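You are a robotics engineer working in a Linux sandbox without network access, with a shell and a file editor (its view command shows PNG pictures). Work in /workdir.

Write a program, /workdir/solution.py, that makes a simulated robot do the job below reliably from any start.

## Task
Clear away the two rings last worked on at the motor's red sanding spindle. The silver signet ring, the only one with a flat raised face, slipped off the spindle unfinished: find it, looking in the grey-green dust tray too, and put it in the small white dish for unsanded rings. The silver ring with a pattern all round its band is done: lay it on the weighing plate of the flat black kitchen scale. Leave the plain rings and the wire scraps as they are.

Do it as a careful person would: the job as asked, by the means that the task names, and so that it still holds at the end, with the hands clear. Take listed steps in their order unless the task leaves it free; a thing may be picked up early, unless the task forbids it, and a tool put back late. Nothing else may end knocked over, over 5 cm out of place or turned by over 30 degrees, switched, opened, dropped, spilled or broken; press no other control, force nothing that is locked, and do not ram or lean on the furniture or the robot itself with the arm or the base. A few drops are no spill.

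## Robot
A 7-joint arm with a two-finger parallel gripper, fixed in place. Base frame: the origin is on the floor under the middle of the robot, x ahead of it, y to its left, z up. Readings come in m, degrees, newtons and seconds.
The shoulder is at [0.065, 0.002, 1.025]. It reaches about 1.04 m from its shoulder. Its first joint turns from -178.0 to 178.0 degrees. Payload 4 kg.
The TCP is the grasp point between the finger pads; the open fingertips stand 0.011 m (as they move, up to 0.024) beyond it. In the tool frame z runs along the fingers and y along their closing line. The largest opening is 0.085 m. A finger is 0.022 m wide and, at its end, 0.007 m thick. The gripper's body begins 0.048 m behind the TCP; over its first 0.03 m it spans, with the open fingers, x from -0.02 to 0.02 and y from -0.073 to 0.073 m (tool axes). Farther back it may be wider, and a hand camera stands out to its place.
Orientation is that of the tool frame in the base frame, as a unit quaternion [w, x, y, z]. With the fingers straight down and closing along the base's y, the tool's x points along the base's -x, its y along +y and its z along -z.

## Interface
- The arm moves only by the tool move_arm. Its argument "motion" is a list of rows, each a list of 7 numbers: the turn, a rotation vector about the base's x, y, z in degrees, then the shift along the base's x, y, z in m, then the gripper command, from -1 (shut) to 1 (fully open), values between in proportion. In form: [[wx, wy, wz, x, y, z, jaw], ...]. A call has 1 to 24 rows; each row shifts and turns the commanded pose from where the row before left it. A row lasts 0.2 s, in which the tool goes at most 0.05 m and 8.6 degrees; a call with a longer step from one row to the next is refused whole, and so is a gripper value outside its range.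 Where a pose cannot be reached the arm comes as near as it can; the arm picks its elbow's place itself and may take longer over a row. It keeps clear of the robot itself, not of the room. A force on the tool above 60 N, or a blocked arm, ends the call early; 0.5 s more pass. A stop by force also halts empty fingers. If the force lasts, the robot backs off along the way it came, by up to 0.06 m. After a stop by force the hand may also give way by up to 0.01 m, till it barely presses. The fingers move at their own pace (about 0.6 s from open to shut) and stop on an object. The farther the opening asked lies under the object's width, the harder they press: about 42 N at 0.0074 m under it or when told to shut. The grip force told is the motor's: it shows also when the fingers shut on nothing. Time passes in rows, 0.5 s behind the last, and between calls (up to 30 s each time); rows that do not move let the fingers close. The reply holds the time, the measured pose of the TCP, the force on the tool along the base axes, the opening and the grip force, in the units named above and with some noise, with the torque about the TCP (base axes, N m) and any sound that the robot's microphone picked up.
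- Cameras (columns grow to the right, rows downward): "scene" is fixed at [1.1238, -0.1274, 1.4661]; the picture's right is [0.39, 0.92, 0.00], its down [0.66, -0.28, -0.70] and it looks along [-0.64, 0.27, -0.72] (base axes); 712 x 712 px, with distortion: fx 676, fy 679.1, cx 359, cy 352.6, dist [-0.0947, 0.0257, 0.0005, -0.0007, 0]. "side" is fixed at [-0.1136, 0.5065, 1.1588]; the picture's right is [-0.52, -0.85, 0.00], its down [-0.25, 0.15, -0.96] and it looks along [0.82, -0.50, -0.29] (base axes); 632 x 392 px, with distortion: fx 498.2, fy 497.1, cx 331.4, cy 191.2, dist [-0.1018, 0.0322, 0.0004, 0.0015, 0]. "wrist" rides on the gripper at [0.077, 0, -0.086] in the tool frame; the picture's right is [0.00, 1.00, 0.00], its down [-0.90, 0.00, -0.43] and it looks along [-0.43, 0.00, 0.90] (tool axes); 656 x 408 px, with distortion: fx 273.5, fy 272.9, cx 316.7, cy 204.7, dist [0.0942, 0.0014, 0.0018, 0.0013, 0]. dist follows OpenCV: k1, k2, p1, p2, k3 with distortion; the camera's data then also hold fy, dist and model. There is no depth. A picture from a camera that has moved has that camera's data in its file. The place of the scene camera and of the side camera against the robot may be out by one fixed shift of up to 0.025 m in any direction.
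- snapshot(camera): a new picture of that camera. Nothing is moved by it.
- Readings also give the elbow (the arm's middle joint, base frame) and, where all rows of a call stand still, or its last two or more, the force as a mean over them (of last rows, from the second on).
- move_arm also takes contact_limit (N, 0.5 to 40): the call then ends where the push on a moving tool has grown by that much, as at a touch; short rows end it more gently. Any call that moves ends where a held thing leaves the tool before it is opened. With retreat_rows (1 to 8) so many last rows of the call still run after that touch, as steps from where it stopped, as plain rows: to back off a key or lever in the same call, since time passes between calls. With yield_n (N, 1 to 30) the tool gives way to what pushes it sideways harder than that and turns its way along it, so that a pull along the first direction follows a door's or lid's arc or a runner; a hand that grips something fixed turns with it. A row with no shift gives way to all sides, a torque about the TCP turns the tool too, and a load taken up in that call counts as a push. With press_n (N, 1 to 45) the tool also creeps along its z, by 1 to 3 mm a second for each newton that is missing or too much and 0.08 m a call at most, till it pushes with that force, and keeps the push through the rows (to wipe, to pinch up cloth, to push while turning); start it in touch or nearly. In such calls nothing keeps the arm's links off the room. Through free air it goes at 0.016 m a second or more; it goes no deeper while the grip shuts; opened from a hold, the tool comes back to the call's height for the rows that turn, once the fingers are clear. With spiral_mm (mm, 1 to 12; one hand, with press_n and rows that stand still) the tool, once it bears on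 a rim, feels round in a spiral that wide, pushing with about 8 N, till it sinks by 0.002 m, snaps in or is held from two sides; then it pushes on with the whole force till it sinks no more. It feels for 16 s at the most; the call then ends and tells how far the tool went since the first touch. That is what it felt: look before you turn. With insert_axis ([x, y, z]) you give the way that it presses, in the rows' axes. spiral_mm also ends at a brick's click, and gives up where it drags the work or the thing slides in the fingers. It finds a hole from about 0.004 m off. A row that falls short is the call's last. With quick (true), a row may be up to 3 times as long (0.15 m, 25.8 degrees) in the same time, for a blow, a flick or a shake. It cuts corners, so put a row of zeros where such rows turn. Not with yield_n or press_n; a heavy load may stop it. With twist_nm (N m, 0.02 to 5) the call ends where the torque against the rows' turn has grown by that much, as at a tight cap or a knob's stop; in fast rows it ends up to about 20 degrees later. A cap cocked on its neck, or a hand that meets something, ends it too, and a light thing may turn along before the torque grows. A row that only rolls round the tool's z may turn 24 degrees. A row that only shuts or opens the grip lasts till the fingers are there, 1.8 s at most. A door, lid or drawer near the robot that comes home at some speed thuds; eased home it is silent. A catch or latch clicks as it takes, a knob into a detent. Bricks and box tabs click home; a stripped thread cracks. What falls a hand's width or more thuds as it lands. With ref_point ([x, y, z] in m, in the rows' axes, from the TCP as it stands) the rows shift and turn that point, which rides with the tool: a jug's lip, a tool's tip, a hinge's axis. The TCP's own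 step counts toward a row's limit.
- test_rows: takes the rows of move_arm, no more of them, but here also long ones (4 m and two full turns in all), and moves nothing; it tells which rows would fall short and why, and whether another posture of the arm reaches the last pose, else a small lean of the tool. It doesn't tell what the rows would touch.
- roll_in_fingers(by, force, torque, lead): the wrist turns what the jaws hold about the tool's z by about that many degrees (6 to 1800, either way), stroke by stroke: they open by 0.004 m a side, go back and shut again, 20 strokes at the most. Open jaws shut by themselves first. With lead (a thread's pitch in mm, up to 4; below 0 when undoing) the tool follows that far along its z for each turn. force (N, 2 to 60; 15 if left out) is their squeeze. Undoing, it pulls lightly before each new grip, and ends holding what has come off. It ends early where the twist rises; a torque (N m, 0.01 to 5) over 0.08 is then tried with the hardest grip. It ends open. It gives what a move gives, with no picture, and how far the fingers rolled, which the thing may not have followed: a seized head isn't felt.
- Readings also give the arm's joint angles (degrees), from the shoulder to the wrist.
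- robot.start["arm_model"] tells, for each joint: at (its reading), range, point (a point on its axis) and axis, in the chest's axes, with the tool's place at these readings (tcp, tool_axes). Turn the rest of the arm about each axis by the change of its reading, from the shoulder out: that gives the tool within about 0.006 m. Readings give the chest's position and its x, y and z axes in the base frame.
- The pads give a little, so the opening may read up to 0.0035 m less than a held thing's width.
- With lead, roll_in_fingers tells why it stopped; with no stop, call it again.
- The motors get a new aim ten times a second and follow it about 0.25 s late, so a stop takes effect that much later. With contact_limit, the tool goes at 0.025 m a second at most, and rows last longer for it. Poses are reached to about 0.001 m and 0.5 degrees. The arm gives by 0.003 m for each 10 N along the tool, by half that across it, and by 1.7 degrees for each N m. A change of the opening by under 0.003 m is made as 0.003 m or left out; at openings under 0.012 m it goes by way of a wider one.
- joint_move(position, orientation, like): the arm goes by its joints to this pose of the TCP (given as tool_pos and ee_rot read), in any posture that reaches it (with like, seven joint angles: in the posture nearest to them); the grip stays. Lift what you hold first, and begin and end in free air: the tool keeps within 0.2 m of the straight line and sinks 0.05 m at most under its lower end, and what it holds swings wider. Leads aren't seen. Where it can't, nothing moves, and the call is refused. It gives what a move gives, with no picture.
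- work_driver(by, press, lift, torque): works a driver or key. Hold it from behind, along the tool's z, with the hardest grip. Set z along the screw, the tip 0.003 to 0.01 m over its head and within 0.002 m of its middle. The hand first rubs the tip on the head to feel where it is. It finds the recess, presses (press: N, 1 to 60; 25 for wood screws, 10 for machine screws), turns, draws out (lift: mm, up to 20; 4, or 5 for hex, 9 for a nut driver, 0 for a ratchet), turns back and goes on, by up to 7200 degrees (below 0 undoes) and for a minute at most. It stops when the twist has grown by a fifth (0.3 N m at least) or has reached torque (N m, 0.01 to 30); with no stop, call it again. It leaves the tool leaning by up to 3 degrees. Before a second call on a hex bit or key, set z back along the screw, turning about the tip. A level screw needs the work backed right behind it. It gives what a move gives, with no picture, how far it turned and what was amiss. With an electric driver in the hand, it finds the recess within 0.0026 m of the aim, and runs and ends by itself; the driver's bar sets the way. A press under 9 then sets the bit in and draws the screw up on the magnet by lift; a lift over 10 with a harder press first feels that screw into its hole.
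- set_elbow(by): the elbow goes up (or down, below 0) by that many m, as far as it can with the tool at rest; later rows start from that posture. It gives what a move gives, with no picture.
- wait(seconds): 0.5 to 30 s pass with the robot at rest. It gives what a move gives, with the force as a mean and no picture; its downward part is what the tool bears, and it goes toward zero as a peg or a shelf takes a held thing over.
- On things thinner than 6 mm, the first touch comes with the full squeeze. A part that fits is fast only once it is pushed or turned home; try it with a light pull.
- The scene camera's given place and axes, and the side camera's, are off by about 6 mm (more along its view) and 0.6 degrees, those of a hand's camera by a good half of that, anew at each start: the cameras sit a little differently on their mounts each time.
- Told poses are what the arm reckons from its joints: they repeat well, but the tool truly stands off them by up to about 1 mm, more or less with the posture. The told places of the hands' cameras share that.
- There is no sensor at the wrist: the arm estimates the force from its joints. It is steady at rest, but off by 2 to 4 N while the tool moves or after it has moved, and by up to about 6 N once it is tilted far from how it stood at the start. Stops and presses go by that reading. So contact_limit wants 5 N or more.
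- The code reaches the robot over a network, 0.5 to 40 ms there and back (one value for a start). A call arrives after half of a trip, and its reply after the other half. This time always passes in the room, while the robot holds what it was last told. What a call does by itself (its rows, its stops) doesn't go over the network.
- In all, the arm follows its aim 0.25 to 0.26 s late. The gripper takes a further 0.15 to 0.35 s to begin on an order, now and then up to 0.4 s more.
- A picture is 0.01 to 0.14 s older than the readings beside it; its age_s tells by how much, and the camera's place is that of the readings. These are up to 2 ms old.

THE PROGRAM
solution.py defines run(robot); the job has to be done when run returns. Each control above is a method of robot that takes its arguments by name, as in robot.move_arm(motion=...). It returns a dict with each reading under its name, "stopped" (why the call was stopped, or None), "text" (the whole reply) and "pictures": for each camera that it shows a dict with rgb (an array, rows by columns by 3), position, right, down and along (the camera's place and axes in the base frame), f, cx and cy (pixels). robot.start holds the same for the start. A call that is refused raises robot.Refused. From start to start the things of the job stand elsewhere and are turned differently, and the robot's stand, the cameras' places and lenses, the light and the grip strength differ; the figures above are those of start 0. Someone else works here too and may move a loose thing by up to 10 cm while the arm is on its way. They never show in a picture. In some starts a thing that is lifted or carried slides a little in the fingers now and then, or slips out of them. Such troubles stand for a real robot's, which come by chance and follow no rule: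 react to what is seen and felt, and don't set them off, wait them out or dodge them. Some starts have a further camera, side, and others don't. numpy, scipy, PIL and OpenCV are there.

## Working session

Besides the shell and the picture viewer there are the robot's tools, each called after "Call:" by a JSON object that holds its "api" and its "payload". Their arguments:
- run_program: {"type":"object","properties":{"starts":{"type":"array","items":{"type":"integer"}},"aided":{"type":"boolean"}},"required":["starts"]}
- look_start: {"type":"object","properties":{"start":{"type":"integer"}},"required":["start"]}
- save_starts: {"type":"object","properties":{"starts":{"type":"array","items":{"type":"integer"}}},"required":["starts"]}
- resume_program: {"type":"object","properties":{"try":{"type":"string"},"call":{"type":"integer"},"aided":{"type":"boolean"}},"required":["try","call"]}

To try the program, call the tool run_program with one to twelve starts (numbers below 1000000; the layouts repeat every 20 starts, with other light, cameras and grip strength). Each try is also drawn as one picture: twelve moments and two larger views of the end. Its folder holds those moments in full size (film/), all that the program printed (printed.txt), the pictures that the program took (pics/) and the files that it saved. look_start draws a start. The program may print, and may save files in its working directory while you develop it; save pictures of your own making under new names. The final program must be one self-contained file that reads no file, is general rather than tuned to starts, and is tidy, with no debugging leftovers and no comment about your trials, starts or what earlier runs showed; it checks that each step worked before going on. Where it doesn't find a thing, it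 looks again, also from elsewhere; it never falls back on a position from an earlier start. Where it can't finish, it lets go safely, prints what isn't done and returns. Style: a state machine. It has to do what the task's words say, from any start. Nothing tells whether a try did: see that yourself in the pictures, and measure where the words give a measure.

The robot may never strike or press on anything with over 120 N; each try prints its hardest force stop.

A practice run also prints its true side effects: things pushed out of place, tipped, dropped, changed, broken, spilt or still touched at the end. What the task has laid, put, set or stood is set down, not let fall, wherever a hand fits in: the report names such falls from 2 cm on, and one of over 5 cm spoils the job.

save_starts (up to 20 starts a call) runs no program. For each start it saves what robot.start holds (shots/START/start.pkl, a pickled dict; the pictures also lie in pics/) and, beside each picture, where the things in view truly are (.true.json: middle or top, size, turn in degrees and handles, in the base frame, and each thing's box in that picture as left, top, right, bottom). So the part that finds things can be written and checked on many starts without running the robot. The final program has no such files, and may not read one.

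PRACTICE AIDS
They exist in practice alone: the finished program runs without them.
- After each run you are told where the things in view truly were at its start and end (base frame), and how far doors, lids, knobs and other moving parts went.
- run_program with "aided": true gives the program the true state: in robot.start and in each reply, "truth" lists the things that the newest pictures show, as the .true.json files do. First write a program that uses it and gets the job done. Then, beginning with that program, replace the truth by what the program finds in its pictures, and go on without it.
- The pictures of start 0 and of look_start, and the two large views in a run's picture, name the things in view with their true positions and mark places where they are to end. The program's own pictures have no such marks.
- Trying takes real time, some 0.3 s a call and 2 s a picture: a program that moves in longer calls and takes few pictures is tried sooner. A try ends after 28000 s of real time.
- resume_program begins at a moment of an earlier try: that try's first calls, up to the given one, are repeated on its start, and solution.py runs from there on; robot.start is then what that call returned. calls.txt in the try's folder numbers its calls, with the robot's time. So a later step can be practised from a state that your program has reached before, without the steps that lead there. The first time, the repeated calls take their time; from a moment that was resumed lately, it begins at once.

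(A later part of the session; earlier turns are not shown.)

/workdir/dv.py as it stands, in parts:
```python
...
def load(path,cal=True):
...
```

Call:
{"api": "run_program", "payload": {"starts": [121001,122004,123006,124009,125011,126012,127015,128017], "aided": true}}

```text
start 121001: the program ran to its end; ended at 310 s after 156 calls; force stops 0; side effects: none; picture: runs/019_start121001/film.png
truly, at the start (base frame, m): large polished silver signet ring middle [0.489, 0.37, 0.77], turned -90.0 degrees; casting dish middle [0.715, 0.051, 0.769], turned -158.0 degrees; large patterned polished silver ring middle [0.38, 0.248, 0.767], turned -117.0 degrees; kitchen scale pan top [0.458, -0.111, 0.778], turned -94.0 degrees; sanding spindle middle [0.411, 0.418, 0.845], turned to 0.0 degrees (shut 0.0, open 360.0); small narrow plain cast silver ring middle [0.352, 0.342, 0.764], turned -90.0 degrees; motor switch middle [0.299, 0.599, 0.768], turned to 0.0 degrees (shut 0.0, open 50.0); wire scrap middle [0.455, 0.428, 0.765], turned -90.0 degrees; lock bolt middle [0.227, 0.546, 0.721], slid to -0.0 (shut 0.0, open 0.014); dust tray middle [0.479, 0.38, 0.783], turned -87.0 degrees; mid-size wide plain polished silver ring middle [0.405, 0.209, 0.772], turned -167.0 degrees; drawer key middle [0.196, 0.546, 0.708], turned to -0.0 degrees (shut 0.0, open 90.0); mid-size wide plain polished silver ring middle [0.406, 0.197, 0.766], turned 147.0 degrees; small narrow plain cast silver ring middle [0.453, 0.246, 0.765], turned -90.0 degrees; lower newspaper sheet middle [0.492, 0.34, 0.76], its own corners [[0.295, 0.491, 0.76], [0.319, 0.162, 0.76], [0.688, 0.189, 0.761], [0.664, 0.519, 0.761]], 100% lying open; upper newspaper sheet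 middle [0.49, 0.318, 0.761], its own corners [[0.293, 0.485, 0.761], [0.302, 0.141, 0.765], [0.687, 0.15, 0.764], [0.678, 0.495, 0.766]], 100% lying open
truly, at the end (base frame, m): large polished silver signet ring middle [0.724, 0.04, 0.77], turned 131.0 degrees; casting dish middle [0.715, 0.053, 0.769], turned -158.0 degrees; large patterned polished silver ring middle [0.457, -0.112, 0.785], turned 161.0 degrees; kitchen scale pan top [0.458, -0.111, 0.778], turned -94.0 degrees; sanding spindle middle [0.411, 0.418, 0.845], turned to 0.0 degrees (shut 0.0, open 360.0); mid-size wide plain polished silver ring middle [0.405, 0.209, 0.772], turned -167.0 degrees; small narrow plain cast silver ring middle [0.453, 0.246, 0.765], turned -90.0 degrees; mid-size wide plain cast silver ring middle [0.432, 0.187, 0.765], turned -90.0 degrees; mid-size wide plain polished silver ring middle [0.406, 0.197, 0.766], turned 147.0 degrees; red polishing mop middle [0.585, 0.244, 0.769], turned -90.0 degrees; upper newspaper sheet middle [0.49, 0.318, 0.762], its own corners [[0.293, 0.485, 0.761], [0.302, 0.141, 0.765], [0.687, 0.15, 0.763], [0.675, 0.493, 0.788]], 100% lying open; lower newspaper sheet middle [0.492, 0.34, 0.76], its own corners [[0.295, 0.491, 0.76], [0.32, 0.162, 0.76], [0.688, 0.19, 0.761], [0.664, 0.519, 0.761]], 100% lying open; dust tray middle [0.479, 0.383, 0.783], turned -89.0 degrees; paint brush middle [0.415, 0.055, 0.768], turned 6.0 degrees; small narrow plain cast silver ring middle [0.352, 0.342, 0.764], turned -90.0 degrees; wire scrap middle [0.401, 0.405, 0.765], turned -92.0 degrees
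truly, parts that move: sanding spindle turns from 0 (shut) to 360 (open) degrees: 0 at the start, 0 to 0 on the way, 0 at the end; motor switch turns from 0 (shut) to 50 (open) degrees: 0 at the start, 0 to 0 on the way, 0 at the end; lock bolt slides from 0 (shut) to 14 (open) mm: -0 at the start, -0 to -0 on the way, -0 at the end; drawer key turns from 0 (shut) to 90 (open) degrees: -0 at the start, -0 to -0 on the way, -0 at the end; kitchen scale tare button slides from 0 (shut) to 2 (open) mm: -0 at the start, -0 to -0 on the way, -0 at the end; table drawer slides from 0 (shut) to 330 (open) mm: 92 at the start, 92 to 92 on the way, 92 at the end
grasp: injected slip, on edge
done: the signet ring to the white dish
done: the patterned ring to the kitchen scale

start 122004: the program ran to its end; ended at 301 s after 155 calls; force stops 0; side effects: none; picture: runs/019_start122004/film.png
truly, at the start (base frame, m): large polished silver signet ring middle [0.539, 0.37, 0.77], turned -90.0 degrees; casting dish middle [0.774, 0.055, 0.769], turned -13.0 degrees; large patterned polished silver ring middle [0.451, 0.251, 0.767], turned 104.0 degrees; kitchen scale pan top [0.508, -0.111, 0.778], turned -94.0 degrees; kitchen scale middle [0.49, -0.11, 0.769], turned -94.0 degrees; kitchen scale tare button middle [0.4, -0.159, 0.779], slid to -0.0 (shut 0.0, open 0.002); paint brush middle [0.465, 0.055, 0.768], turned 6.0 degrees; dish for sanded rings middle [0.715, -0.115, 0.769], turned -95.0 degrees; small narrow plain cast silver ring middle [0.738, 0.046, 0.768], turned -134.0 degrees; large wide plain cast silver ring middle [0.802, 0.033, 0.769], turned 0.0 degrees; mid-size wide plain cast silver ring middle [0.482, 0.187, 0.765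], turned -90.0 degrees; mid-size wide plain polished silver ring middle [0.456, 0.196, 0.766], turned 147.0 degrees; mid-size wide plain polished silver ring middle [0.455, 0.209, 0.772], turned -167.0 degrees; small narrow plain cast silver ring middle [0.503, 0.246, 0.765], turned -90.0 degrees; red polishing mop middle [0.635, 0.244, 0.769], turned -90.0 degrees
truly, at the end (base frame, m): large polished silver signet ring middle [0.775, 0.07, 0.77], turned 62.0 degrees; casting dish middle [0.775, 0.055, 0.769], turned -13.0 degrees; large patterned polished silver ring middle [0.507, -0.112, 0.785], turned 102.0 degrees; kitchen scale pan top [0.508, -0.111, 0.778], turned -94.0 degrees; mid-size wide plain polished silver ring middle [0.455, 0.209, 0.772], turned -167.0 degrees; sanding spindle middle [0.461, 0.418, 0.845], turned to 0.0 degrees (shut 0.0, open 360.0); mid-size wide plain polished silver ring middle [0.456, 0.197, 0.766], turned 147.0 degrees; mid-size wide plain cast silver ring middle [0.482, 0.187, 0.765], turned -90.0 degrees; small narrow plain cast silver ring middle [0.503, 0.246, 0.765], turned -90.0 degrees; brown wire scrap middle [0.543, 0.259, 0.762], turned -90.0 degrees; upper newspaper sheet middle [0.54, 0.318, 0.761], its own corners [[0.343, 0.485, 0.761], [0.352, 0.141, 0.765], [0.737, 0.15, 0.764], [0.728, 0.495, 0.766]], 100% lying open; brown wire scrap middle [0.443, 0.357, 0.765], turned -90.0 degrees; lower newspaper sheet middle [0.542, 0.34, 0.76], its own corners [[0.345, 0.491, 0.76], [0.37, 0.162, 0.76], [0.738, 0.189, 0.761], [0.714, 0.518, 0.761]], 100% lying open; small narrow plain cast silver ring middle [0.402, 0.342, 0.764], turned -90.0 degrees; red polishing mop middle [0.635, 0.244, 0.769], turned -90.0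 degrees; dust tray middle [0.527, 0.38, 0.783], turned -87.0 degrees
truly, parts that move: kitchen scale tare button slides from 0 (shut) to 2 (open) mm: -0 at the start, -0 to -0 on the way, -0 at the end; sanding spindle turns from 0 (shut) to 360 (open) degrees: 0 at the start, 0 to 0 on the way, 0 at the end; table drawer slides from 0 (shut) to 330 (open) mm: 92 at the start, 92 to 92 on the way, 92 at the end
grasp: injected slip, on edge
done: the signet ring to the white dish
done: the patterned ring to the kitchen scale

start 123006: the program ran to its end; ended at 390 s after 202 calls; force stops 0; side effects: none; picture: runs/019_start123006/film.png
truly, at the start (base frame, m): large polished silver signet ring middle [0.489, 0.37, 0.77], turned -90.0 degrees; casting dish middle [0.722, 0.068, 0.769], turned -83.0 degrees; large patterned polished silver ring middle [0.394, 0.255, 0.767], turned 7.0 degrees; kitchen scale pan top [0.458, -0.111, 0.778], turned -94.0 degrees; paint brush middle [0.415, 0.055, 0.768], turned 6.0 degrees; kitchen scale middle [0.44, -0.11, 0.769], turned -94.0 degrees; kitchen scale tare button middle [0.35, -0.159, 0.779], slid to -0.0 (shut 0.0, open 0.002); mid-size wide plain cast silver ring middle [0.432, 0.187, 0.765], turned -90.0 degrees; mid-size wide plain polished silver ring middle [0.406, 0.196, 0.766], turned 147.0 degrees; mid-size wide plain polished silver ring middle [0.405, 0.209, 0.772], turned -167.0 degrees; small narrow plain cast silver ring middle [0.453, 0.246, 0.765], turned -90.0 degrees; brown wire scrap middle [0.493, 0.259, 0.762], turned -90.0 degrees; dish for sanded rings middle [0.665, -0.115, 0.769], turned -95.0 degrees; large wide plain cast silver ring middle [0.711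, 0.034, 0.769], turned -70.0 degrees; red polishing mop middle [0.585, 0.244, 0.769], turned -90.0 degrees; small narrow plain cast silver ring middle [0.702, 0.099, 0.768], turned 156.0 degrees
truly, at the end (base frame, m): large polished silver signet ring middle [0.726, 0.059, 0.77], turned 60.0 degrees; casting dish middle [0.723, 0.07, 0.769], turned -83.0 degrees; large patterned polished silver ring middle [0.456, -0.112, 0.785], turned 5.0 degrees; kitchen scale pan top [0.458, -0.111, 0.778], turned -94.0 degrees; sanding spindle middle [0.411, 0.418, 0.845], turned to 0.0 degrees (shut 0.0, open 360.0); mid-size wide plain polished silver ring middle [0.405, 0.209, 0.772], turned -167.0 degrees; small narrow plain cast silver ring middle [0.453, 0.246, 0.765], turned -90.0 degrees; mid-size wide plain cast silver ring middle [0.432, 0.187, 0.765], turned -90.0 degrees; mid-size wide plain polished silver ring middle [0.407, 0.197, 0.766], turned 147.0 degrees; red polishing mop middle [0.586, 0.246, 0.769], turned -91.0 degrees; upper newspaper sheet middle [0.49, 0.318, 0.761], its own corners [[0.293, 0.485, 0.761], [0.302, 0.141, 0.765], [0.687, 0.15, 0.764], [0.678, 0.495, 0.766]], 100% lying open; lower newspaper sheet middle [0.492, 0.34, 0.76], its own corners [[0.295, 0.491, 0.76], [0.32, 0.162, 0.76], [0.689, 0.19, 0.761], [0.664, 0.519, 0.761]], 100% lying open; dust tray middle [0.478, 0.379, 0.783], turned -87.0 degrees; brown wire scrap middle [0.395, 0.357, 0.765], turned -90.0 degrees; paint brush middle [0.415, 0.055, 0.768], turned 6.0 degrees; small narrow plain cast silver ring middle [0.352, 0.342, 0.764], turned -90.0 degrees
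truly, parts that move: kitchen scale tare button slides from 0 (shut) to 2 (open) mm: -0 at the start, -0 to -0 on the way, -0 at the end; sanding spindle turns from 0 (shut) to 360 (open) degrees: 0 at the start, 0 to 0 on the way, 0 at the end
grasp: injected slip, on edge
grasp: the fingers met something on the way down
grasp: the fingers met something on the way down
grasp: the fingers met something on the way down
done: the signet ring to the white dish
done: the patterned ring to the kitchen scale

start 124009: the program ran to its end; ended at 375 s after 196 calls; force stops 0; side effects: none; picture: runs/019_start124009/film.png
truly, at the start (base frame, m): large polished silver signet ring middle [0.489, 0.42, 0.77], turned -90.0 degrees; casting dish middle [0.713, 0.096, 0.769], turned -105.0 degrees; large patterned polished silver ring middle [0.393, 0.303, 0.767], turned -44.0 degrees; kitchen scale pan top [0.458, -0.061, 0.778], turned -94.0 degrees; paint brush middle [0.415, 0.105, 0.768], turned 6.0 degrees; kitchen scale middle [0.44, -0.06, 0.769], turned -94.0 degrees; kitchen scale tare button middle [0.35, -0.109, 0.779], slid to -0.0 (shut 0.0, open 0.002); mid-size wide plain cast silver ring middle [0.432, 0.237, 0.765], turned -90.0 degrees; mid-size wide plain polished silver ring middle [0.406, 0.247, 0.766], turned 147.0 degrees; mid-size wide plain polished silver ring middle [0.405, 0.259, 0.772], turned -167.0 degrees; large wide plain cast silver ring middle [0.69, 0.069, 0.769], turned -92.0 degrees; dish for sanded rings middle [0.665, -0.065, 0.769], turned -95.0 degrees; small narrow plain cast silver ring middle [0.453, 0.296, 0.765], turned -90.0 degrees; small narrow plain cast silver ring middle [0.705, 0.132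, 0.768], turned 134.0 degrees; red polishing mop middle [0.585, 0.294, 0.769], turned -90.0 degrees; upper newspaper sheet middle [0.49, 0.368, 0.761], its own corners [[0.294, 0.535, 0.761], [0.302, 0.191, 0.765], [0.687, 0.2, 0.764], [0.678, 0.545, 0.766]], 100% lying open
truly, at the end (base frame, m): large polished silver signet ring middle [0.683, 0.093, 0.776], turned -6.0 degrees; casting dish middle [0.715, 0.094, 0.769], turned -105.0 degrees; large patterned polished silver ring middle [0.456, -0.062, 0.785], turned -105.0 degrees; kitchen scale pan top [0.458, -0.061, 0.778], turned -94.0 degrees; mid-size wide plain cast silver ring middle [0.432, 0.237, 0.765], turned -90.0 degrees; mid-size wide plain polished silver ring middle [0.405, 0.259, 0.772], turned -167.0 degrees; mid-size wide plain polished silver ring middle [0.406, 0.247, 0.766], turned 147.0 degrees; small narrow plain cast silver ring middle [0.453, 0.296, 0.765], turned -90.0 degrees; paint brush middle [0.415, 0.105, 0.768], turned 6.0 degrees; red polishing mop middle [0.585, 0.294, 0.769], turned -90.0 degrees; sanding spindle middle [0.411, 0.468, 0.845], turned to 0.0 degrees (shut 0.0, open 360.0); upper newspaper sheet middle [0.49, 0.368, 0.761], its own corners [[0.294, 0.535, 0.761], [0.302, 0.191, 0.765], [0.687, 0.2, 0.764], [0.678, 0.545, 0.766]], 100% lying open; lower newspaper sheet middle [0.492, 0.39, 0.76], its own corners [[0.295, 0.541, 0.76], [0.32, 0.212, 0.76], [0.689, 0.239, 0.761], [0.664, 0.568, 0.761]], 100% lying open; dust tray middle [0.479, 0.429, 0.783], turned -87.0 degrees; brown wire scrap middle [0.395, 0.407, 0.765], turned -90.0 degrees; small narrow plain cast silver ring middle [0.352, 0.392, 0.764], turned -90.0 degrees
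truly, parts that move: kitchen scale tare button slides from 0 (shut) to 2 (open) mm: -0 at the start, -0 to -0 on the way, -0 at the end; sanding spindle turns from 0 (shut) to 360 (open) degrees: 0 at the start, 0 to 0 on the way, 0 at the end
grasp: injected slip, on edge
grasp: there is no room for the hand
grasp: there is no room for the hand
grasp: there is no room for the hand
grasp: there is no room for the hand
grasp: there is no room for the hand
grasp: there is no room for the hand
grasp: there is no room for the hand
grasp: there is no room for the hand
grasp: there is no room for the hand
NOT done: the signet ring to the white dish
done: the patterned ring to the kitchen scale

start 125011: the program ran to its end; ended at 300 s after 153 calls; force stops 0; side effects: none; picture: runs/019_start125011/film.png
truly, at the start (base frame, m): large polished silver signet ring middle [0.589, 0.37, 0.77], turned -90.0 degrees; casting dish middle [0.799, 0.042, 0.769], turned -90.0 degrees; large patterned polished silver ring middle [0.52, 0.25, 0.767], turned -90.0 degrees; kitchen scale pan top [0.558, -0.111, 0.778], turned -94.0 degrees; mid-size wide plain polished silver ring middle [0.505, 0.209, 0.772], turned -167.0 degrees; mid-size wide plain polished silver ring middle [0.506, 0.197, 0.766], turned 147.0 degrees; mid-size wide plain cast silver ring middle [0.532, 0.187, 0.765], turned -90.0 degrees; small narrow plain cast silver ring middle [0.553, 0.246, 0.765], turned -90.0 degrees; paint brush middle [0.515, 0.055, 0.768], turned 6.0 degrees; small narrow plain cast silver ring middle [0.452, 0.342, 0.764], turned -90.0 degrees; sanding spindle middle [0.511, 0.418, 0.845], turned to 0.0 degrees (shut 0.0, open 360.0); upper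 newspaper sheet middle [0.59, 0.318, 0.761], its own corners [[0.393, 0.485, 0.761], [0.402, 0.141, 0.765], [0.787, 0.15, 0.764], [0.778, 0.495, 0.766]], 100% lying open; wire scrap middle [0.5, 0.398, 0.765], turned -90.0 degrees; lower newspaper sheet middle [0.592, 0.34, 0.76], its own corners [[0.395, 0.491, 0.76], [0.42, 0.162, 0.76], [0.788, 0.189, 0.761], [0.764, 0.518, 0.761]], 100% lying open; dust tray middle [0.579, 0.379, 0.783], turned -87.0 degrees; wire scrap middle [0.498, 0.435, 0.765], turned -90.0 degrees
truly, at the end (base frame, m): large polished silver signet ring middle [0.812, 0.043, 0.77], turned -115.0 degrees; casting dish middle [0.8, 0.042, 0.769], turned -90.0 degrees; large patterned polished silver ring middle [0.557, -0.115, 0.785], turned 120.0 degrees; kitchen scale pan top [0.558, -0.111, 0.778], turned -94.0 degrees; mid-size wide plain polished silver ring middle [0.505, 0.209, 0.772], turned -167.0 degrees; sanding spindle middle [0.511, 0.418, 0.845], turned to 0.0 degrees (shut 0.0, open 360.0); mid-size wide plain polished silver ring middle [0.506, 0.196, 0.766], turned 147.0 degrees; mid-size wide plain cast silver ring middle [0.532, 0.187, 0.765], turned -90.0 degrees; small narrow plain cast silver ring middle [0.553, 0.246, 0.765], turned -90.0 degrees; small narrow plain cast silver ring middle [0.452, 0.342, 0.764], turned -90.0 degrees; brown wire scrap middle [0.593, 0.259, 0.762], turned -90.0 degrees; brown wire scrap middle [0.495, 0.357, 0.765], turned -90.0 degrees; upper newspaper sheet middle [0.59, 0.318, 0.761], its own corners [[0.393, 0.485, 0.761], [0.402, 0.141, 0.765], [0.787, 0.15, 0.764], [0.778, 0.495, 0.766]], 100% lying open; paint brush middle [0.515, 0.055, 0.768], turned 6.0 degrees; lower newspaper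 sheet middle [0.592, 0.34, 0.76], its own corners [[0.395, 0.491, 0.76], [0.42, 0.162, 0.76], [0.788, 0.189, 0.761], [0.764, 0.518, 0.761]], 100% lying open; dust tray middle [0.578, 0.379, 0.783], turned -87.0 degrees
truly, parts that move: sanding spindle turns from 0 (shut) to 360 (open) degrees: 0 at the start, 0 to 0 on the way, 0 at the end; kitchen scale tare button slides from 0 (shut) to 2 (open) mm: -0 at the start, -0 to -0 on the way, -0 at the end; lock bolt slides from 0 (shut) to 14 (open) mm: -0 at the start, -0 to -0 on the way, -0 at the end; drawer key turns from 0 (shut) to 90 (open) degrees: -0 at the start, -0 to -0 on the way, -0 at the end; table drawer slides from 0 (shut) to 330 (open) mm: 92 at the start, 92 to 92 on the way, 92 at the end
grasp: injected slip, on edge
done: the signet ring to the white dish
done: the patterned ring to the kitchen scale

start 126012: the program ran to its end; ended at 300 s after 154 calls; force stops 0; side effects: none; picture: runs/019_start126012/film.png
truly, at the start (base frame, m): large polished silver signet ring middle [0.489, 0.37, 0.77], turned -90.0 degrees; casting dish middle [0.701, 0.029, 0.769], turned -14.0 degrees; large patterned polished silver ring middle [0.42, 0.25, 0.767], turned -90.0 degrees; kitchen scale pan top [0.458, -0.111, 0.778], turned -94.0 degrees; sanding spindle middle [0.411, 0.418, 0.845], turned to 0.0 degrees (shut 0.0, open 360.0); small narrow plain cast silver ring middle [0.453, 0.246, 0.765], turned -90.0 degrees; brown wire scrap middle [0.493, 0.259, 0.762], turned -90.0 degrees; mid-size wide plain polished silver ring middle [0.405, 0.209, 0.772], turned -167.0 degrees; upper newspaper sheet middle [0.49, 0.318, 0.761], its own corners [[0.293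, 0.485, 0.761], [0.302, 0.141, 0.765], [0.687, 0.15, 0.764], [0.678, 0.495, 0.766]], 100% lying open; mid-size wide plain cast silver ring middle [0.432, 0.187, 0.765], turned -90.0 degrees; mid-size wide plain polished silver ring middle [0.406, 0.197, 0.766], turned 147.0 degrees; lower newspaper sheet middle [0.492, 0.34, 0.76], its own corners [[0.295, 0.491, 0.76], [0.32, 0.162, 0.76], [0.688, 0.189, 0.761], [0.664, 0.518, 0.761]], 100% lying open; red polishing mop middle [0.585, 0.244, 0.769], turned -90.0 degrees; dust tray middle [0.479, 0.379, 0.783], turned -87.0 degrees; brown wire scrap middle [0.395, 0.357, 0.765], turned -90.0 degrees; small narrow plain cast silver ring middle [0.352, 0.342, 0.764], turned -90.0 degrees
truly, at the end (base frame, m): large polished silver signet ring middle [0.703, 0.041, 0.77], turned -40.0 degrees; casting dish middle [0.701, 0.029, 0.769], turned -14.0 degrees; large patterned polished silver ring middle [0.458, -0.112, 0.785], turned -159.0 degrees; kitchen scale pan top [0.458, -0.111, 0.778], turned -94.0 degrees; sanding spindle middle [0.411, 0.418, 0.845], turned to 0.0 degrees (shut 0.0, open 360.0); mid-size wide plain polished silver ring middle [0.405, 0.209, 0.772], turned -167.0 degrees; small narrow plain cast silver ring middle [0.453, 0.246, 0.765], turned -90.0 degrees; mid-size wide plain cast silver ring middle [0.432, 0.187, 0.765], turned -90.0 degrees; mid-size wide plain polished silver ring middle [0.406, 0.197, 0.766], turned 147.0 degrees; red polishing mop middle [0.585, 0.244, 0.769], turned -90.0 degrees; upper newspaper sheet middle [0.49, 0.318, 0.761], its own corners [[0.293, 0.485, 0.761], [0.302, 0.141, 0.765], [0.687, 0.15, 0.764], [0.678, 0.495, 0.766]], 100% lying open; lower newspaper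 sheet middle [0.492, 0.34, 0.76], its own corners [[0.295, 0.491, 0.76], [0.32, 0.162, 0.76], [0.688, 0.189, 0.761], [0.664, 0.518, 0.761]], 100% lying open; dust tray middle [0.479, 0.379, 0.783], turned -87.0 degrees; brown wire scrap middle [0.395, 0.357, 0.765], turned -90.0 degrees; paint brush middle [0.415, 0.055, 0.768], turned 6.0 degrees; small narrow plain cast silver ring middle [0.352, 0.342, 0.764], turned -90.0 degrees
truly, parts that move: sanding spindle turns from 0 (shut) to 360 (open) degrees: 0 at the start, 0 to 0 on the way, 0 at the end; kitchen scale tare button slides from 0 (shut) to 2 (open) mm: -0 at the start, -0 to -0 on the way, -0 at the end; table drawer slides from 0 (shut) to 330 (open) mm: 92 at the start, 92 to 92 on the way, 92 at the end; lock bolt slides from 0 (shut) to 14 (open) mm: -0 at the start, -0 to -0 on the way, -0 at the end
grasp: injected slip, on edge
done: the signet ring to the white dish
done: the patterned ring to the kitchen scale

start 127015: the program ran to its end; ended at 297 s after 153 calls; force stops 0; side effects: none; picture: runs/019_start127015/film.png
truly, at the start (base frame, m): large polished silver signet ring middle [0.489, 0.42, 0.77], turned -90.0 degrees; casting dish middle [0.687, 0.097, 0.769], turned -160.0 degrees; large patterned polished silver ring middle [0.385, 0.303, 0.767], turned -30.0 degrees; kitchen scale pan top [0.458, -0.061, 0.778], turned -94.0 degrees; mid-size wide plain polished silver ring middle [0.405, 0.259, 0.772], turned -167.0 degrees; sanding spindle middle [0.411, 0.468, 0.845], turned to 0.0 degrees (shut 0.0, open 360.0); mid-size wide plain polished silver ring middle [0.406, 0.247, 0.766], turned 147.0 degrees; mid-size wide plain cast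 silver ring middle [0.432, 0.237, 0.765], turned -90.0 degrees; small narrow plain cast silver ring middle [0.453, 0.296, 0.765], turned -90.0 degrees; small narrow plain cast silver ring middle [0.352, 0.392, 0.764], turned -90.0 degrees; brown wire scrap middle [0.395, 0.407, 0.765], turned -90.0 degrees; upper newspaper sheet middle [0.49, 0.368, 0.761], its own corners [[0.293, 0.535, 0.761], [0.302, 0.191, 0.765], [0.687, 0.2, 0.764], [0.678, 0.545, 0.766]], 100% lying open; wire scrap middle [0.4, 0.449, 0.765], turned -90.0 degrees; dust tray middle [0.479, 0.43, 0.783], turned -87.0 degrees; lower newspaper sheet middle [0.492, 0.39, 0.76], its own corners [[0.295, 0.541, 0.76], [0.319, 0.212, 0.76], [0.688, 0.239, 0.761], [0.664, 0.569, 0.761]], 100% lying open; paint brush middle [0.415, 0.105, 0.768], turned 6.0 degrees
truly, at the end (base frame, m): large polished silver signet ring middle [0.688, 0.092, 0.77], turned -103.0 degrees; casting dish middle [0.687, 0.097, 0.769], turned -160.0 degrees; large patterned polished silver ring middle [0.458, -0.061, 0.785], turned -71.0 degrees; kitchen scale pan top [0.458, -0.061, 0.778], turned -94.0 degrees; mid-size wide plain cast silver ring middle [0.432, 0.237, 0.765], turned -90.0 degrees; mid-size wide plain polished silver ring middle [0.405, 0.259, 0.772], turned -167.0 degrees; mid-size wide plain polished silver ring middle [0.406, 0.247, 0.766], turned 147.0 degrees; small narrow plain cast silver ring middle [0.453, 0.296, 0.765], turned -90.0 degrees; red polishing mop middle [0.585, 0.294, 0.769], turned -90.0 degrees; paint brush middle [0.415, 0.105, 0.768], turned 6.0 degrees; sanding spindle middle [0.411, 0.468, 0.845], turned to 0.0 degrees (shut 0.0, open 360.0); upper newspaper sheet middle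 [0.49, 0.368, 0.761], its own corners [[0.293, 0.535, 0.761], [0.302, 0.191, 0.765], [0.687, 0.2, 0.764], [0.678, 0.545, 0.766]], 100% lying open; lower newspaper sheet middle [0.492, 0.39, 0.76], its own corners [[0.295, 0.541, 0.76], [0.32, 0.212, 0.76], [0.688, 0.239, 0.761], [0.664, 0.569, 0.761]], 100% lying open; dust tray middle [0.478, 0.43, 0.783], turned -87.0 degrees; large wide plain cast silver ring middle [0.652, 0.1, 0.769], turned -147.0 degrees; small narrow plain cast silver ring middle [0.352, 0.392, 0.764], turned -90.0 degrees
truly, parts that move: sanding spindle turns from 0 (shut) to 360 (open) degrees: 0 at the start, 0 to 0 on the way, 0 at the end; kitchen scale tare button slides from 0 (shut) to 2 (open) mm: -0 at the start, -0 to -0 on the way, -0 at the end; table drawer slides from 0 (shut) to 330 (open) mm: 92 at the start, 92 to 92 on the way, 92 at the end
grasp: injected slip, on edge
done: the signet ring to the white dish
done: the patterned ring to the kitchen scale

start 128017: the program ran to its end; ended at 299 s after 156 calls; force stops 0; side effects: none; picture: runs/019_start128017/film.png
truly, at the start (base frame, m): large polished silver signet ring middle [0.489, 0.37, 0.77], turned -90.0 degrees; casting dish middle [0.666, 0.064, 0.769], turned 15.0 degrees; large patterned polished silver ring middle [0.418, 0.258, 0.767], turned 49.0 degrees; kitchen scale pan top [0.458, -0.111, 0.778], turned -94.0 degrees; mid-size wide plain polished silver ring middle [0.405, 0.209, 0.772], turned -167.0 degrees; mid-size wide plain cast silver ring middle [0.432, 0.187, 0.765], turned -90.0 degrees; mid-size wide plain polished silver ring middle [0.406, 0.197, 0.766], turned 146.0 degrees; small narrow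 plain cast silver ring middle [0.453, 0.246, 0.765], turned -90.0 degrees; brown wire scrap middle [0.493, 0.259, 0.762], turned -90.0 degrees; paint brush middle [0.415, 0.055, 0.768], turned 6.0 degrees; sanding spindle middle [0.411, 0.418, 0.845], turned to 0.0 degrees (shut 0.0, open 360.0); upper newspaper sheet middle [0.49, 0.318, 0.761], its own corners [[0.293, 0.485, 0.761], [0.302, 0.141, 0.765], [0.687, 0.15, 0.764], [0.678, 0.495, 0.766]], 100% lying open; red polishing mop middle [0.585, 0.244, 0.769], turned -90.0 degrees; lower newspaper sheet middle [0.492, 0.34, 0.76], its own corners [[0.295, 0.491, 0.76], [0.319, 0.162, 0.76], [0.688, 0.189, 0.761], [0.664, 0.519, 0.761]], 100% lying open; brown wire scrap middle [0.395, 0.357, 0.765], turned -90.0 degrees; small narrow plain cast silver ring middle [0.352, 0.342, 0.764], turned -90.0 degrees
truly, at the end (base frame, m): large polished silver signet ring middle [0.661, 0.07, 0.77], turned 161.0 degrees; casting dish middle [0.666, 0.064, 0.769], turned 15.0 degrees; large patterned polished silver ring middle [0.457, -0.112, 0.785], turned 55.0 degrees; kitchen scale pan top [0.458, -0.111, 0.778], turned -94.0 degrees; sanding spindle middle [0.411, 0.418, 0.845], turned to 0.0 degrees (shut 0.0, open 360.0); mid-size wide plain polished silver ring middle [0.405, 0.209, 0.772], turned -167.0 degrees; small narrow plain cast silver ring middle [0.453, 0.246, 0.765], turned -90.0 degrees; mid-size wide plain cast silver ring middle [0.432, 0.187, 0.765], turned -90.0 degrees; brown wire scrap middle [0.493, 0.259, 0.762], turned -90.0 degrees; mid-size wide plain polished silver ring middle [0.406, 0.197, 0.766], turned 146.0 degrees; red polishing mop middle [0.585, 0.244, 0.769], turned -90.0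 degrees; upper newspaper sheet middle [0.49, 0.318, 0.761], its own corners [[0.293, 0.485, 0.761], [0.302, 0.141, 0.765], [0.687, 0.15, 0.764], [0.678, 0.495, 0.766]], 100% lying open; lower newspaper sheet middle [0.492, 0.34, 0.76], its own corners [[0.295, 0.491, 0.76], [0.319, 0.162, 0.76], [0.688, 0.189, 0.761], [0.664, 0.518, 0.761]], 100% lying open; dust tray middle [0.479, 0.38, 0.783], turned -88.0 degrees; brown wire scrap middle [0.395, 0.358, 0.765], turned -91.0 degrees; paint brush middle [0.415, 0.055, 0.768], turned 6.0 degrees
truly, parts that move: sanding spindle turns from 0 (shut) to 360 (open) degrees: 0 at the start, 0 to 0 on the way, 0 at the end; kitchen scale tare button slides from 0 (shut) to 2 (open) mm: -0 at the start, -0 to -0 on the way, -0 at the end
grasp: injected slip, on edge
done: the signet ring to the white dish
done: the patterned ring to the kitchen scale
```

```bash
cd /workdir && for r in 121001 123006 124009; do echo "#### $r"; awk '/== GRASP/{f=1} f' runs/019_start$r/notes.txt | grep -v "box " | cut -c1-170 | awk '/patterned ring/{exit} {print}' | head -60; done
```

```text
#### 121001
== GRASP signet ring t 100.0 cpu 35 pic 23
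  plan [0.4925 0.363  0.7941] yaw 112 pitch 30 0.036 gap 11.1
  move True {'contact_limit': 8} [0.4999, 0.3443, 0.8292] None w 0.0364 [0.6, 0.8, 0.2] 
  shift [-0.1 -0.2  0. ]
  move True {'pace': 0.004, 'contact_limit': 8} [0.4918, 0.3632, 0.7937] None w 0.0364 [-0.6, 0.8, 0.0] 
  move True {} [0.4918, 0.3631, 0.7938] None w 0.0236 [-0.8, 0.9, 0.3] 
  move True {'pace': 0.015} [0.4996, 0.344, 0.8289] None w 0.0236 [0.6, 2.9, -0.2] 
  plan [0.5001 0.3508 0.7922] yaw -88 pitch -40 0.034 gap 5.6
  move True {'pace': 0.03} [0.5014, 0.3033, 0.8525] None w 0.0236 [1.6, 2.0, -1.0] 
  move True {'contact_limit': 6} [0.5011, 0.3457, 0.7984] None w 0.0236 [0.8, 0.9, -1.1] 
  move False {'pace': 0.002, 'contact_limit': 6} [0.5008, 0.3543, 0.7918] stopped in row 9: the force on the tool changed by as much as was asked; the commanded pose now 
  early -0.0003978481997054528
  move True {} [0.5012, 0.3271, 0.82] None w 0.0 [0.6, 0.9, -0.2] 
  INJECT on edge at [0.5   0.374 0.777]
== RECOVER signet ring t 141.0 cpu 36 pic 24
  move True {'pace': 0.015} [0.5017, 0.3241, 0.8242] None w 0.0 [-0.7, -0.2, -0.7] 
== SEARCH signet ring t 141.9 cpu 36 pic 24
  move True {} [0.5016, 0.3242, 0.824] None w 0.0 [-0.9, 0.0, -0.5] 
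  rings at [0.501 0.347 0.805] 0.07 4 level 0.7616
     sc0.64 [0.5251 0.3681 0.7763] r11.20 b12.0 t90 p29 EDGE sd2.0 pd5.8
== SEARCH signet ring t 155.9 cpu 39 pic 28
== EXAMINE signet ring t 155.9 cpu 39 pic 28
  rings at [0.525 0.368 0.776] 0.07 4 level 0.7616
     sc0.70 [0.5246 0.3675 0.7763] r11.20 b12.0 t90 p27 EDGE sd2.0 pd5.9
== GRASP signet ring t 169.1 cpu 43 pic 32
  plan [0.5228 0.3571 0.7946] yaw 80 pitch 30 0.036 gap 9.3
  move True {'contact_limit': 8} [0.5194, 0.3376, 0.8286] None w 0.0355 [-1.0, 0.8, 0.4] 
  move True {'pace': 0.004, 'contact_limit': 8} [0.5231, 0.3564, 0.7956] None w 0.0355 [-1.8, 1.3, 0.1] 
  move True {} [0.5231, 0.3564, 0.7955] None w 0.0236 [-1.6, 1.1, -0.1] 
  move True {'pace': 0.015} [0.5193, 0.3373, 0.8304] None w 0.0236 [0.6, 1.0, -1.1] 
== CARRY signet ring t 187.1 cpu 43 pic 32
  plan [0.7229 0.0308 0.7913] yaw -86 pitch -40 0.034 gap 5.1
  move True {'pace': 0.03} [0.724, -0.0015, 0.83] None w 0.0236 [0.2, 0.6, -0.8] 
== SET_DOWN signet ring t 193.4 cpu 43 pic 33
  move True {'contact_limit': 6} [0.723, 0.0262, 0.7969] None w 0.0236 [0.1, -0.3, 0.6] 
  move False {'pace': 0.002, 'contact_limit': 6} [0.7236, 0.0314, 0.7928] stopped in row 8: the force on the tool changed by as much as was asked; the commanded pose now 
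  early 0.0015494320950860674
== CHECK_GOAL signet ring t 201.0 cpu 43 pic 33
  rings at [0.716 0.051 0.765] 0.07 4 level 0.7616
     sc0.75 [0.7247 0.0393 0.7702] r11.45 b11.2 t9 p6 flat sd0.9 pd4.6
     sc0.72 [0.74   0.0806 0.7687] r10.20 b8.2 t1 p7 flat sd12.2 pd10.9
     sc0.69 [0.6802 0.0542 0.7694] r11.36 b9.7 t2 p7 flat sd7.1 pd5.3
== NEXT_RING signet ring t 214.2 cpu 49 pic 37
#### 123006
== GRASP signet ring t 102.2 cpu 37 pic 23
  plan [0.4919 0.3631 0.7933] yaw 112 pitch 30 0.036 gap 11.2
  move True {'contact_limit': 8} [0.4993, 0.3443, 0.8281] None w 0.0363 [0.0, -1.3, -0.6] 
  shift [0.1 0.1 0. ]
  move True {'pace': 0.004, 'contact_limit': 8} [0.4924, 0.3635, 0.7935] None w 0.0363 [1.0, -2.9, 0.1] 
  move True {} [0.4924, 0.3635, 0.7936] None w 0.0232 [1.1, -2.8, 0.2] 
  move True {'pace': 0.015} [0.5004, 0.3444, 0.8287] None w 0.0232 [-2.1, -1.9, -0.7] 
  plan [0.5374 0.213  0.7891] yaw -22 pitch -40 0.034 gap 29.3
  move True {'pace': 0.03} [0.5664, 0.2012, 0.8268] None w 0.0232 [-0.2, -0.7, -1.7] 
  move True {'contact_limit': 6} [0.5415, 0.2109, 0.7952] None w 0.0232 [0.6, -0.6, 0.1] 
  move False {'pace': 0.002, 'contact_limit': 6} [0.536, 0.2138, 0.7877] stopped in row 9: the force on the tool changed by as much as was asked; the commanded pose now l
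  early -0.0014210414397786142
  move True {} [0.5628, 0.2025, 0.8219] None w 0.0 [0.3, -1.4, -0.4] 
  INJECT on edge at [0.517 0.221 0.772]
== RECOVER signet ring t 138.1 cpu 37 pic 24
  move True {'pace': 0.015} [0.5628, 0.2025, 0.8219] None w 0.0 [0.3, -1.5, -0.4] 
== SEARCH signet ring t 139.0 cpu 37 pic 24
  move True {} [0.5628, 0.2025, 0.8219] None w 0.0 [0.3, -1.4, -0.3] 
  rings at [0.544 0.21  0.806] 0.07 4 level 0.7608
     sc0.99 [0.5845 0.2439 0.7689] r11.95 b16.2 t0 p15 flat sd9.5 pd4.4
     sc0.61 [0.5342 0.2442 0.7725] r11.20 b12.0 t90 p26 EDGE sd2.0 pd5.9
== SEARCH signet ring t 152.1 cpu 42 pic 28
== EXAMINE signet ring t 152.1 cpu 42 pic 28
  rings at [0.534 0.244 0.772] 0.07 4 level 0.7608
     sc1.00 [0.5845 0.2439 0.7689] r11.92 b16.3 t1 p13 flat sd9.3 pd4.5
     sc0.70 [0.5344 0.2445 0.7725] r11.20 b12.0 t90 p27 EDGE sd2.0 pd5.9
== GRASP signet ring t 165.9 cpu 46 pic 32
  plan [0.5471 0.237  0.79  ] yaw -30 pitch -40 0.036 gap 9.3
  move True {'contact_limit': 8} [0.5686, 0.2235, 0.8204] None w 0.0363 [-2.3, -0.7, -0.7] 
  move False {'pace': 0.004, 'contact_limit': 8} [0.5543, 0.2335, 0.8008] stopped in row 10: the force on the tool changed by as much as was asked; the commanded pose now
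== RECOVER signet ring t 178.4 cpu 46 pic 32
== SEARCH signet ring t 179.5 cpu 46 pic 32
== EXAMINE signet ring t 179.5 cpu 46 pic 32
  rings at [0.534 0.244 0.772] 0.07 4 level 0.7608
     sc0.99 [0.5845 0.2435 0.7688] r11.93 b16.0 t0 p13 flat sd9.2 pd4.2
     sc0.62 [0.5341 0.2444 0.7725] r11.20 b12.0 t90 p21 EDGE sd2.0 pd6.3
== GRASP signet ring t 193.6 cpu 51 pic 36
  plan [0.5468 0.237  0.79  ] yaw -30 pitch -40 0.036 gap 9.8
  move True {'contact_limit': 8} [0.5692, 0.2241, 0.8201] None w 0.0363 [0.4, -1.2, -0.5] 
  move False {'pace': 0.004, 'contact_limit': 8} [0.5532, 0.2336, 0.8007] stopped in row 10: the force on the tool changed by as much as was asked; the commanded pose now
== RECOVER signet ring t 209.0 cpu 51 pic 36
== SEARCH signet ring t 210.1 cpu 51 pic 36
== EXAMINE signet ring t 210.1 cpu 51 pic 36
  rings at [0.534 0.244 0.772] 0.07 4 level 0.7608
     sc0.99 [0.5844 0.2445 0.769 ] r11.91 b16.4 t0 p13 flat sd9.5 pd4.6
     sc0.72 [0.5338 0.2449 0.7725] r11.20 b12.0 t90 p23 EDGE sd2.0 pd6.1
== GRASP signet ring t 223.7 cpu 55 pic 40
  plan [0.5465 0.2375 0.79  ] yaw -30 pitch -40 0.036 gap 9.6
  move True {'contact_limit': 8} [0.5687, 0.225, 0.8198] None w 0.0363 [-0.1, -0.1, 0.2] 
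  move False {'pace': 0.004, 'contact_limit': 8} [0.5521, 0.2339, 0.8006] stopped in row 11: the force on the tool changed by as much as was asked; the commanded pose now
== RECOVER signet ring t 239.3 cpu 55 pic 40
== SEARCH signet ring t 240.4 cpu 55 pic 40
== EXAMINE signet ring t 240.4 cpu 55 pic 40
  rings at [0.534 0.245 0.772] 0.07 4 level 0.7608
     sc1.00 [0.5861 0.246  0.7689] r11.95 b16.3 t1 p12 flat sd9.4 pd4.6
     sc0.63 [0.5342 0.2449 0.7725] r11.20 b12.0 t90 p24 EDGE sd2.0 pd6.1
== GRASP signet ring t 253.5 cpu 60 pic 44
  plan [0.5229 0.2491 0.7909] yaw -20 pitch 20 0.036 gap 2.0
  move True {'contact_limit': 8} [0.5099, 0.2539, 0.829] None w 0.0357 [1.6, -1.1, 0.6] 
  move True {'pace': 0.004, 'contact_limit': 8} [0.5226, 0.2493, 0.7902] None w 0.0357 [-0.2, -0.9, 2.0] 
#### 124009
== GRASP signet ring t 101.6 cpu 35 pic 23
  plan [0.4925 0.4137 0.7917] yaw 111 pitch 30 0.036 gap 9.9
  move True {'contact_limit': 8} [0.4995, 0.3951, 0.8268] None w 0.0364 [1.3, 0.3, -0.2] 
  shift [0.2 0.5 0. ]
  move True {'pace': 0.004, 'contact_limit': 8} [0.4925, 0.4142, 0.7917] None w 0.0364 [1.7, -0.4, 0.8] 
  move True {} [0.4926, 0.4143, 0.7918] None w 0.0236 [1.6, -0.4, 1.0] 
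  move True {'pace': 0.015} [0.4993, 0.3955, 0.8259] None w 0.0236 [2.4, -0.5, 1.0] 
  plan [0.7104 0.1153 0.7901] yaw 103 pitch -40 0.034 gap 1.7
  move True {'pace': 0.03} [0.7049, 0.1439, 0.829] None w 0.0236 [0.1, 0.0, -1.6] 
  move True {'contact_limit': 6} [0.7091, 0.1192, 0.7965] None w 0.0236 [0.0, -0.7, -0.4] 
  move False {'pace': 0.002, 'contact_limit': 6} [0.7108, 0.1142, 0.7898] stopped in row 9: the force on the tool changed by as much as was asked; the commanded pose now 
  early -0.00026949874398030094
  move True {} [0.7049, 0.1399, 0.8199] None w 0.0 [1.7, -0.9, 0.9] 
  INJECT on edge at [0.715 0.095 0.775]
== RECOVER signet ring t 136.2 cpu 36 pic 24
  move True {'pace': 0.015} [0.7049, 0.1399, 0.8198] None w 0.0 [1.7, -1.1, 0.8] 
== SEARCH signet ring t 137.2 cpu 36 pic 24
  move True {} [0.7049, 0.1399, 0.8198] None w 0.0 [1.7, -1.0, 0.9] 
  rings at [0.709 0.121 0.805] 0.07 4 level 0.7591
     sc0.82 [0.6841 0.0926 0.7738] r11.20 b12.0 t90 p21 EDGE sd2.0 pd6.3
     sc0.77 [0.6929 0.0669 0.7673] r11.34 b10.2 t3 p16 flat sd6.0 pd4.5
     sc0.72 [0.7084 0.1306 0.7663] r10.40 b8.2 t3 p6 flat sd10.0 pd9.8
== SEARCH signet ring t 150.3 cpu 41 pic 28
== EXAMINE signet ring t 150.3 cpu 41 pic 28
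  rings at [0.684 0.093 0.774] 0.07 4 level 0.7591
     sc0.87 [0.6841 0.0932 0.7738] r11.20 b12.0 t90 p24 EDGE sd2.0 pd6.1
     sc0.74 [0.6929 0.0673 0.7671] r11.32 b10.0 t3 p15 flat sd6.4 pd4.8
     sc0.69 [0.7082 0.1309 0.7661] r10.28 b7.9 t2 p7 flat sd11.2 pd10.7
== GRASP signet ring t 164.5 cpu 45 pic 32
== RECOVER signet ring t 164.5 cpu 46 pic 32
== SEARCH signet ring t 170.3 cpu 46 pic 32
== EXAMINE signet ring t 170.3 cpu 46 pic 32
  rings at [0.684 0.093 0.774] 0.07 4 level 0.7591
     sc0.84 [0.6927 0.0671 0.7672] r11.23 b10.1 t2 p7 flat sd7.1 pd4.9
     sc0.82 [0.6843 0.0926 0.7738] r11.20 b12.0 t90 p17 EDGE sd2.0 pd6.5
     sc0.71 [0.7082 0.1307 0.7662] r10.25 b8.2 t1 p5 flat sd11.6 pd10.7
== GRASP signet ring t 181.0 cpu 51 pic 36
== RECOVER signet ring t 181.0 cpu 51 pic 36
== SEARCH signet ring t 187.1 cpu 51 pic 36
== EXAMINE signet ring t 187.1 cpu 51 pic 36
  rings at [0.684 0.093 0.774] 0.07 4 level 0.7591
     sc0.86 [0.6927 0.0673 0.7672] r11.25 b10.1 t1 p7 flat sd7.2 pd4.9
     sc0.77 [0.6844 0.0929 0.7738] r11.20 b12.0 t90 p18 EDGE sd2.0 pd6.5
     sc0.66 [0.7083 0.1309 0.7662] r10.26 b8.2 t1 p6 flat sd11.6 pd10.6
== GRASP signet ring t 197.1 cpu 56 pic 40
== RECOVER signet ring t 197.1 cpu 56 pic 40
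== SEARCH signet ring t 203.2 cpu 56 pic 40
== EXAMINE signet ring t 203.2 cpu 56 pic 40
  rings at [0.684 0.093 0.774] 0.07 4 level 0.7591
     sc0.89 [0.6839 0.0929 0.7738] r11.20 b12.0 t90 p19 EDGE sd2.0 pd6.4
     sc0.74 [0.7081 0.1307 0.7662] r10.30 b8.1 t2 p7 flat sd11.1 pd10.5
     sc0.70 [0.6927 0.0671 0.7672] r11.31 b10.1 t3 p14 flat sd6.2 pd4.7
== GRASP signet ring t 213.1 cpu 61 pic 44
== RECOVER signet ring t 213.1 cpu 61 pic 44
== SEARCH signet ring t 219.1 cpu 61 pic 44
== EXAMINE signet ring t 219.1 cpu 61 pic 44
  rings at [0.684 0.093 0.774] 0.07 4 level 0.7591
     sc0.80 [0.6845 0.0931 0.7738] r11.20 b12.0 t90 p17 EDGE sd2.0 pd6.5
     sc0.76 [0.6929 0.0674 0.7671] r11.30 b10.0 t2 p7 flat sd7.0 pd4.9
     sc0.74 [0.7084 0.1309 0.7662] r10.26 b8.2 t1 p6 flat sd11.8 pd10.6
```

```bash
cd /workdir && python3 - <<'E'
import pickle
L=pickle.load(open('runs/019_start121001/log.pkl','rb'))
for i in (22,23,24,27,31,32,33):
    l=L[i]; print(i,l['tag'],l['state']['time_s'],[(t['name'][:9],t.get('centre'),t.get('yaw')) for t in l['truth'] if 'tray' in t['name']])
E
ls runs/019_start121001/film; awk '$2>112 && $2<142' runs/019_start121001/calls.txt | tr '\n' ';'
```

```text
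22 EXAMINE19 100.0 [('dust tray', [0.479, 0.38, 0.783], -87.0)]
23 GRASP23 116.2 [('dust tray', [0.479, 0.38, 0.783], -87.0)]
24 SEARCH24 147.6 [('dust tray', [0.479, 0.383, 0.783], -89.0)]
27 SEARCH24 155.9 [('dust tray', [0.479, 0.383, 0.783], -89.0)]
31 EXAMINE28 169.1 [('dust tray', [0.479, 0.383, 0.783], -89.0)]
32 CARRY32 193.4 []
33 CHECK_GOAL33 205.8 []
00_0s.png
01_20s.png
02_43s.png
03_60s.png
04_91s.png
05_114s.png
06_137s.png
07_164s.png
08_196s.png
09_222s.png
10_267s.png
11_310s.png
51 114.3 s move_arm;52 115.3 s move_arm;53 116.2 s move_arm;54 116.2 s snapshot;55 119.2 s move_arm;56 120.9 s move_arm;57 122.3 s move_arm;58 128.5 s move_arm;59 130.0 s move_arm;60 134.3 s move_arm;61 136.6 s move_arm;62 138.1 s move_arm;63 139.5 s move_arm;64 141.0 s move_arm;65 141.9 s move_arm;
```

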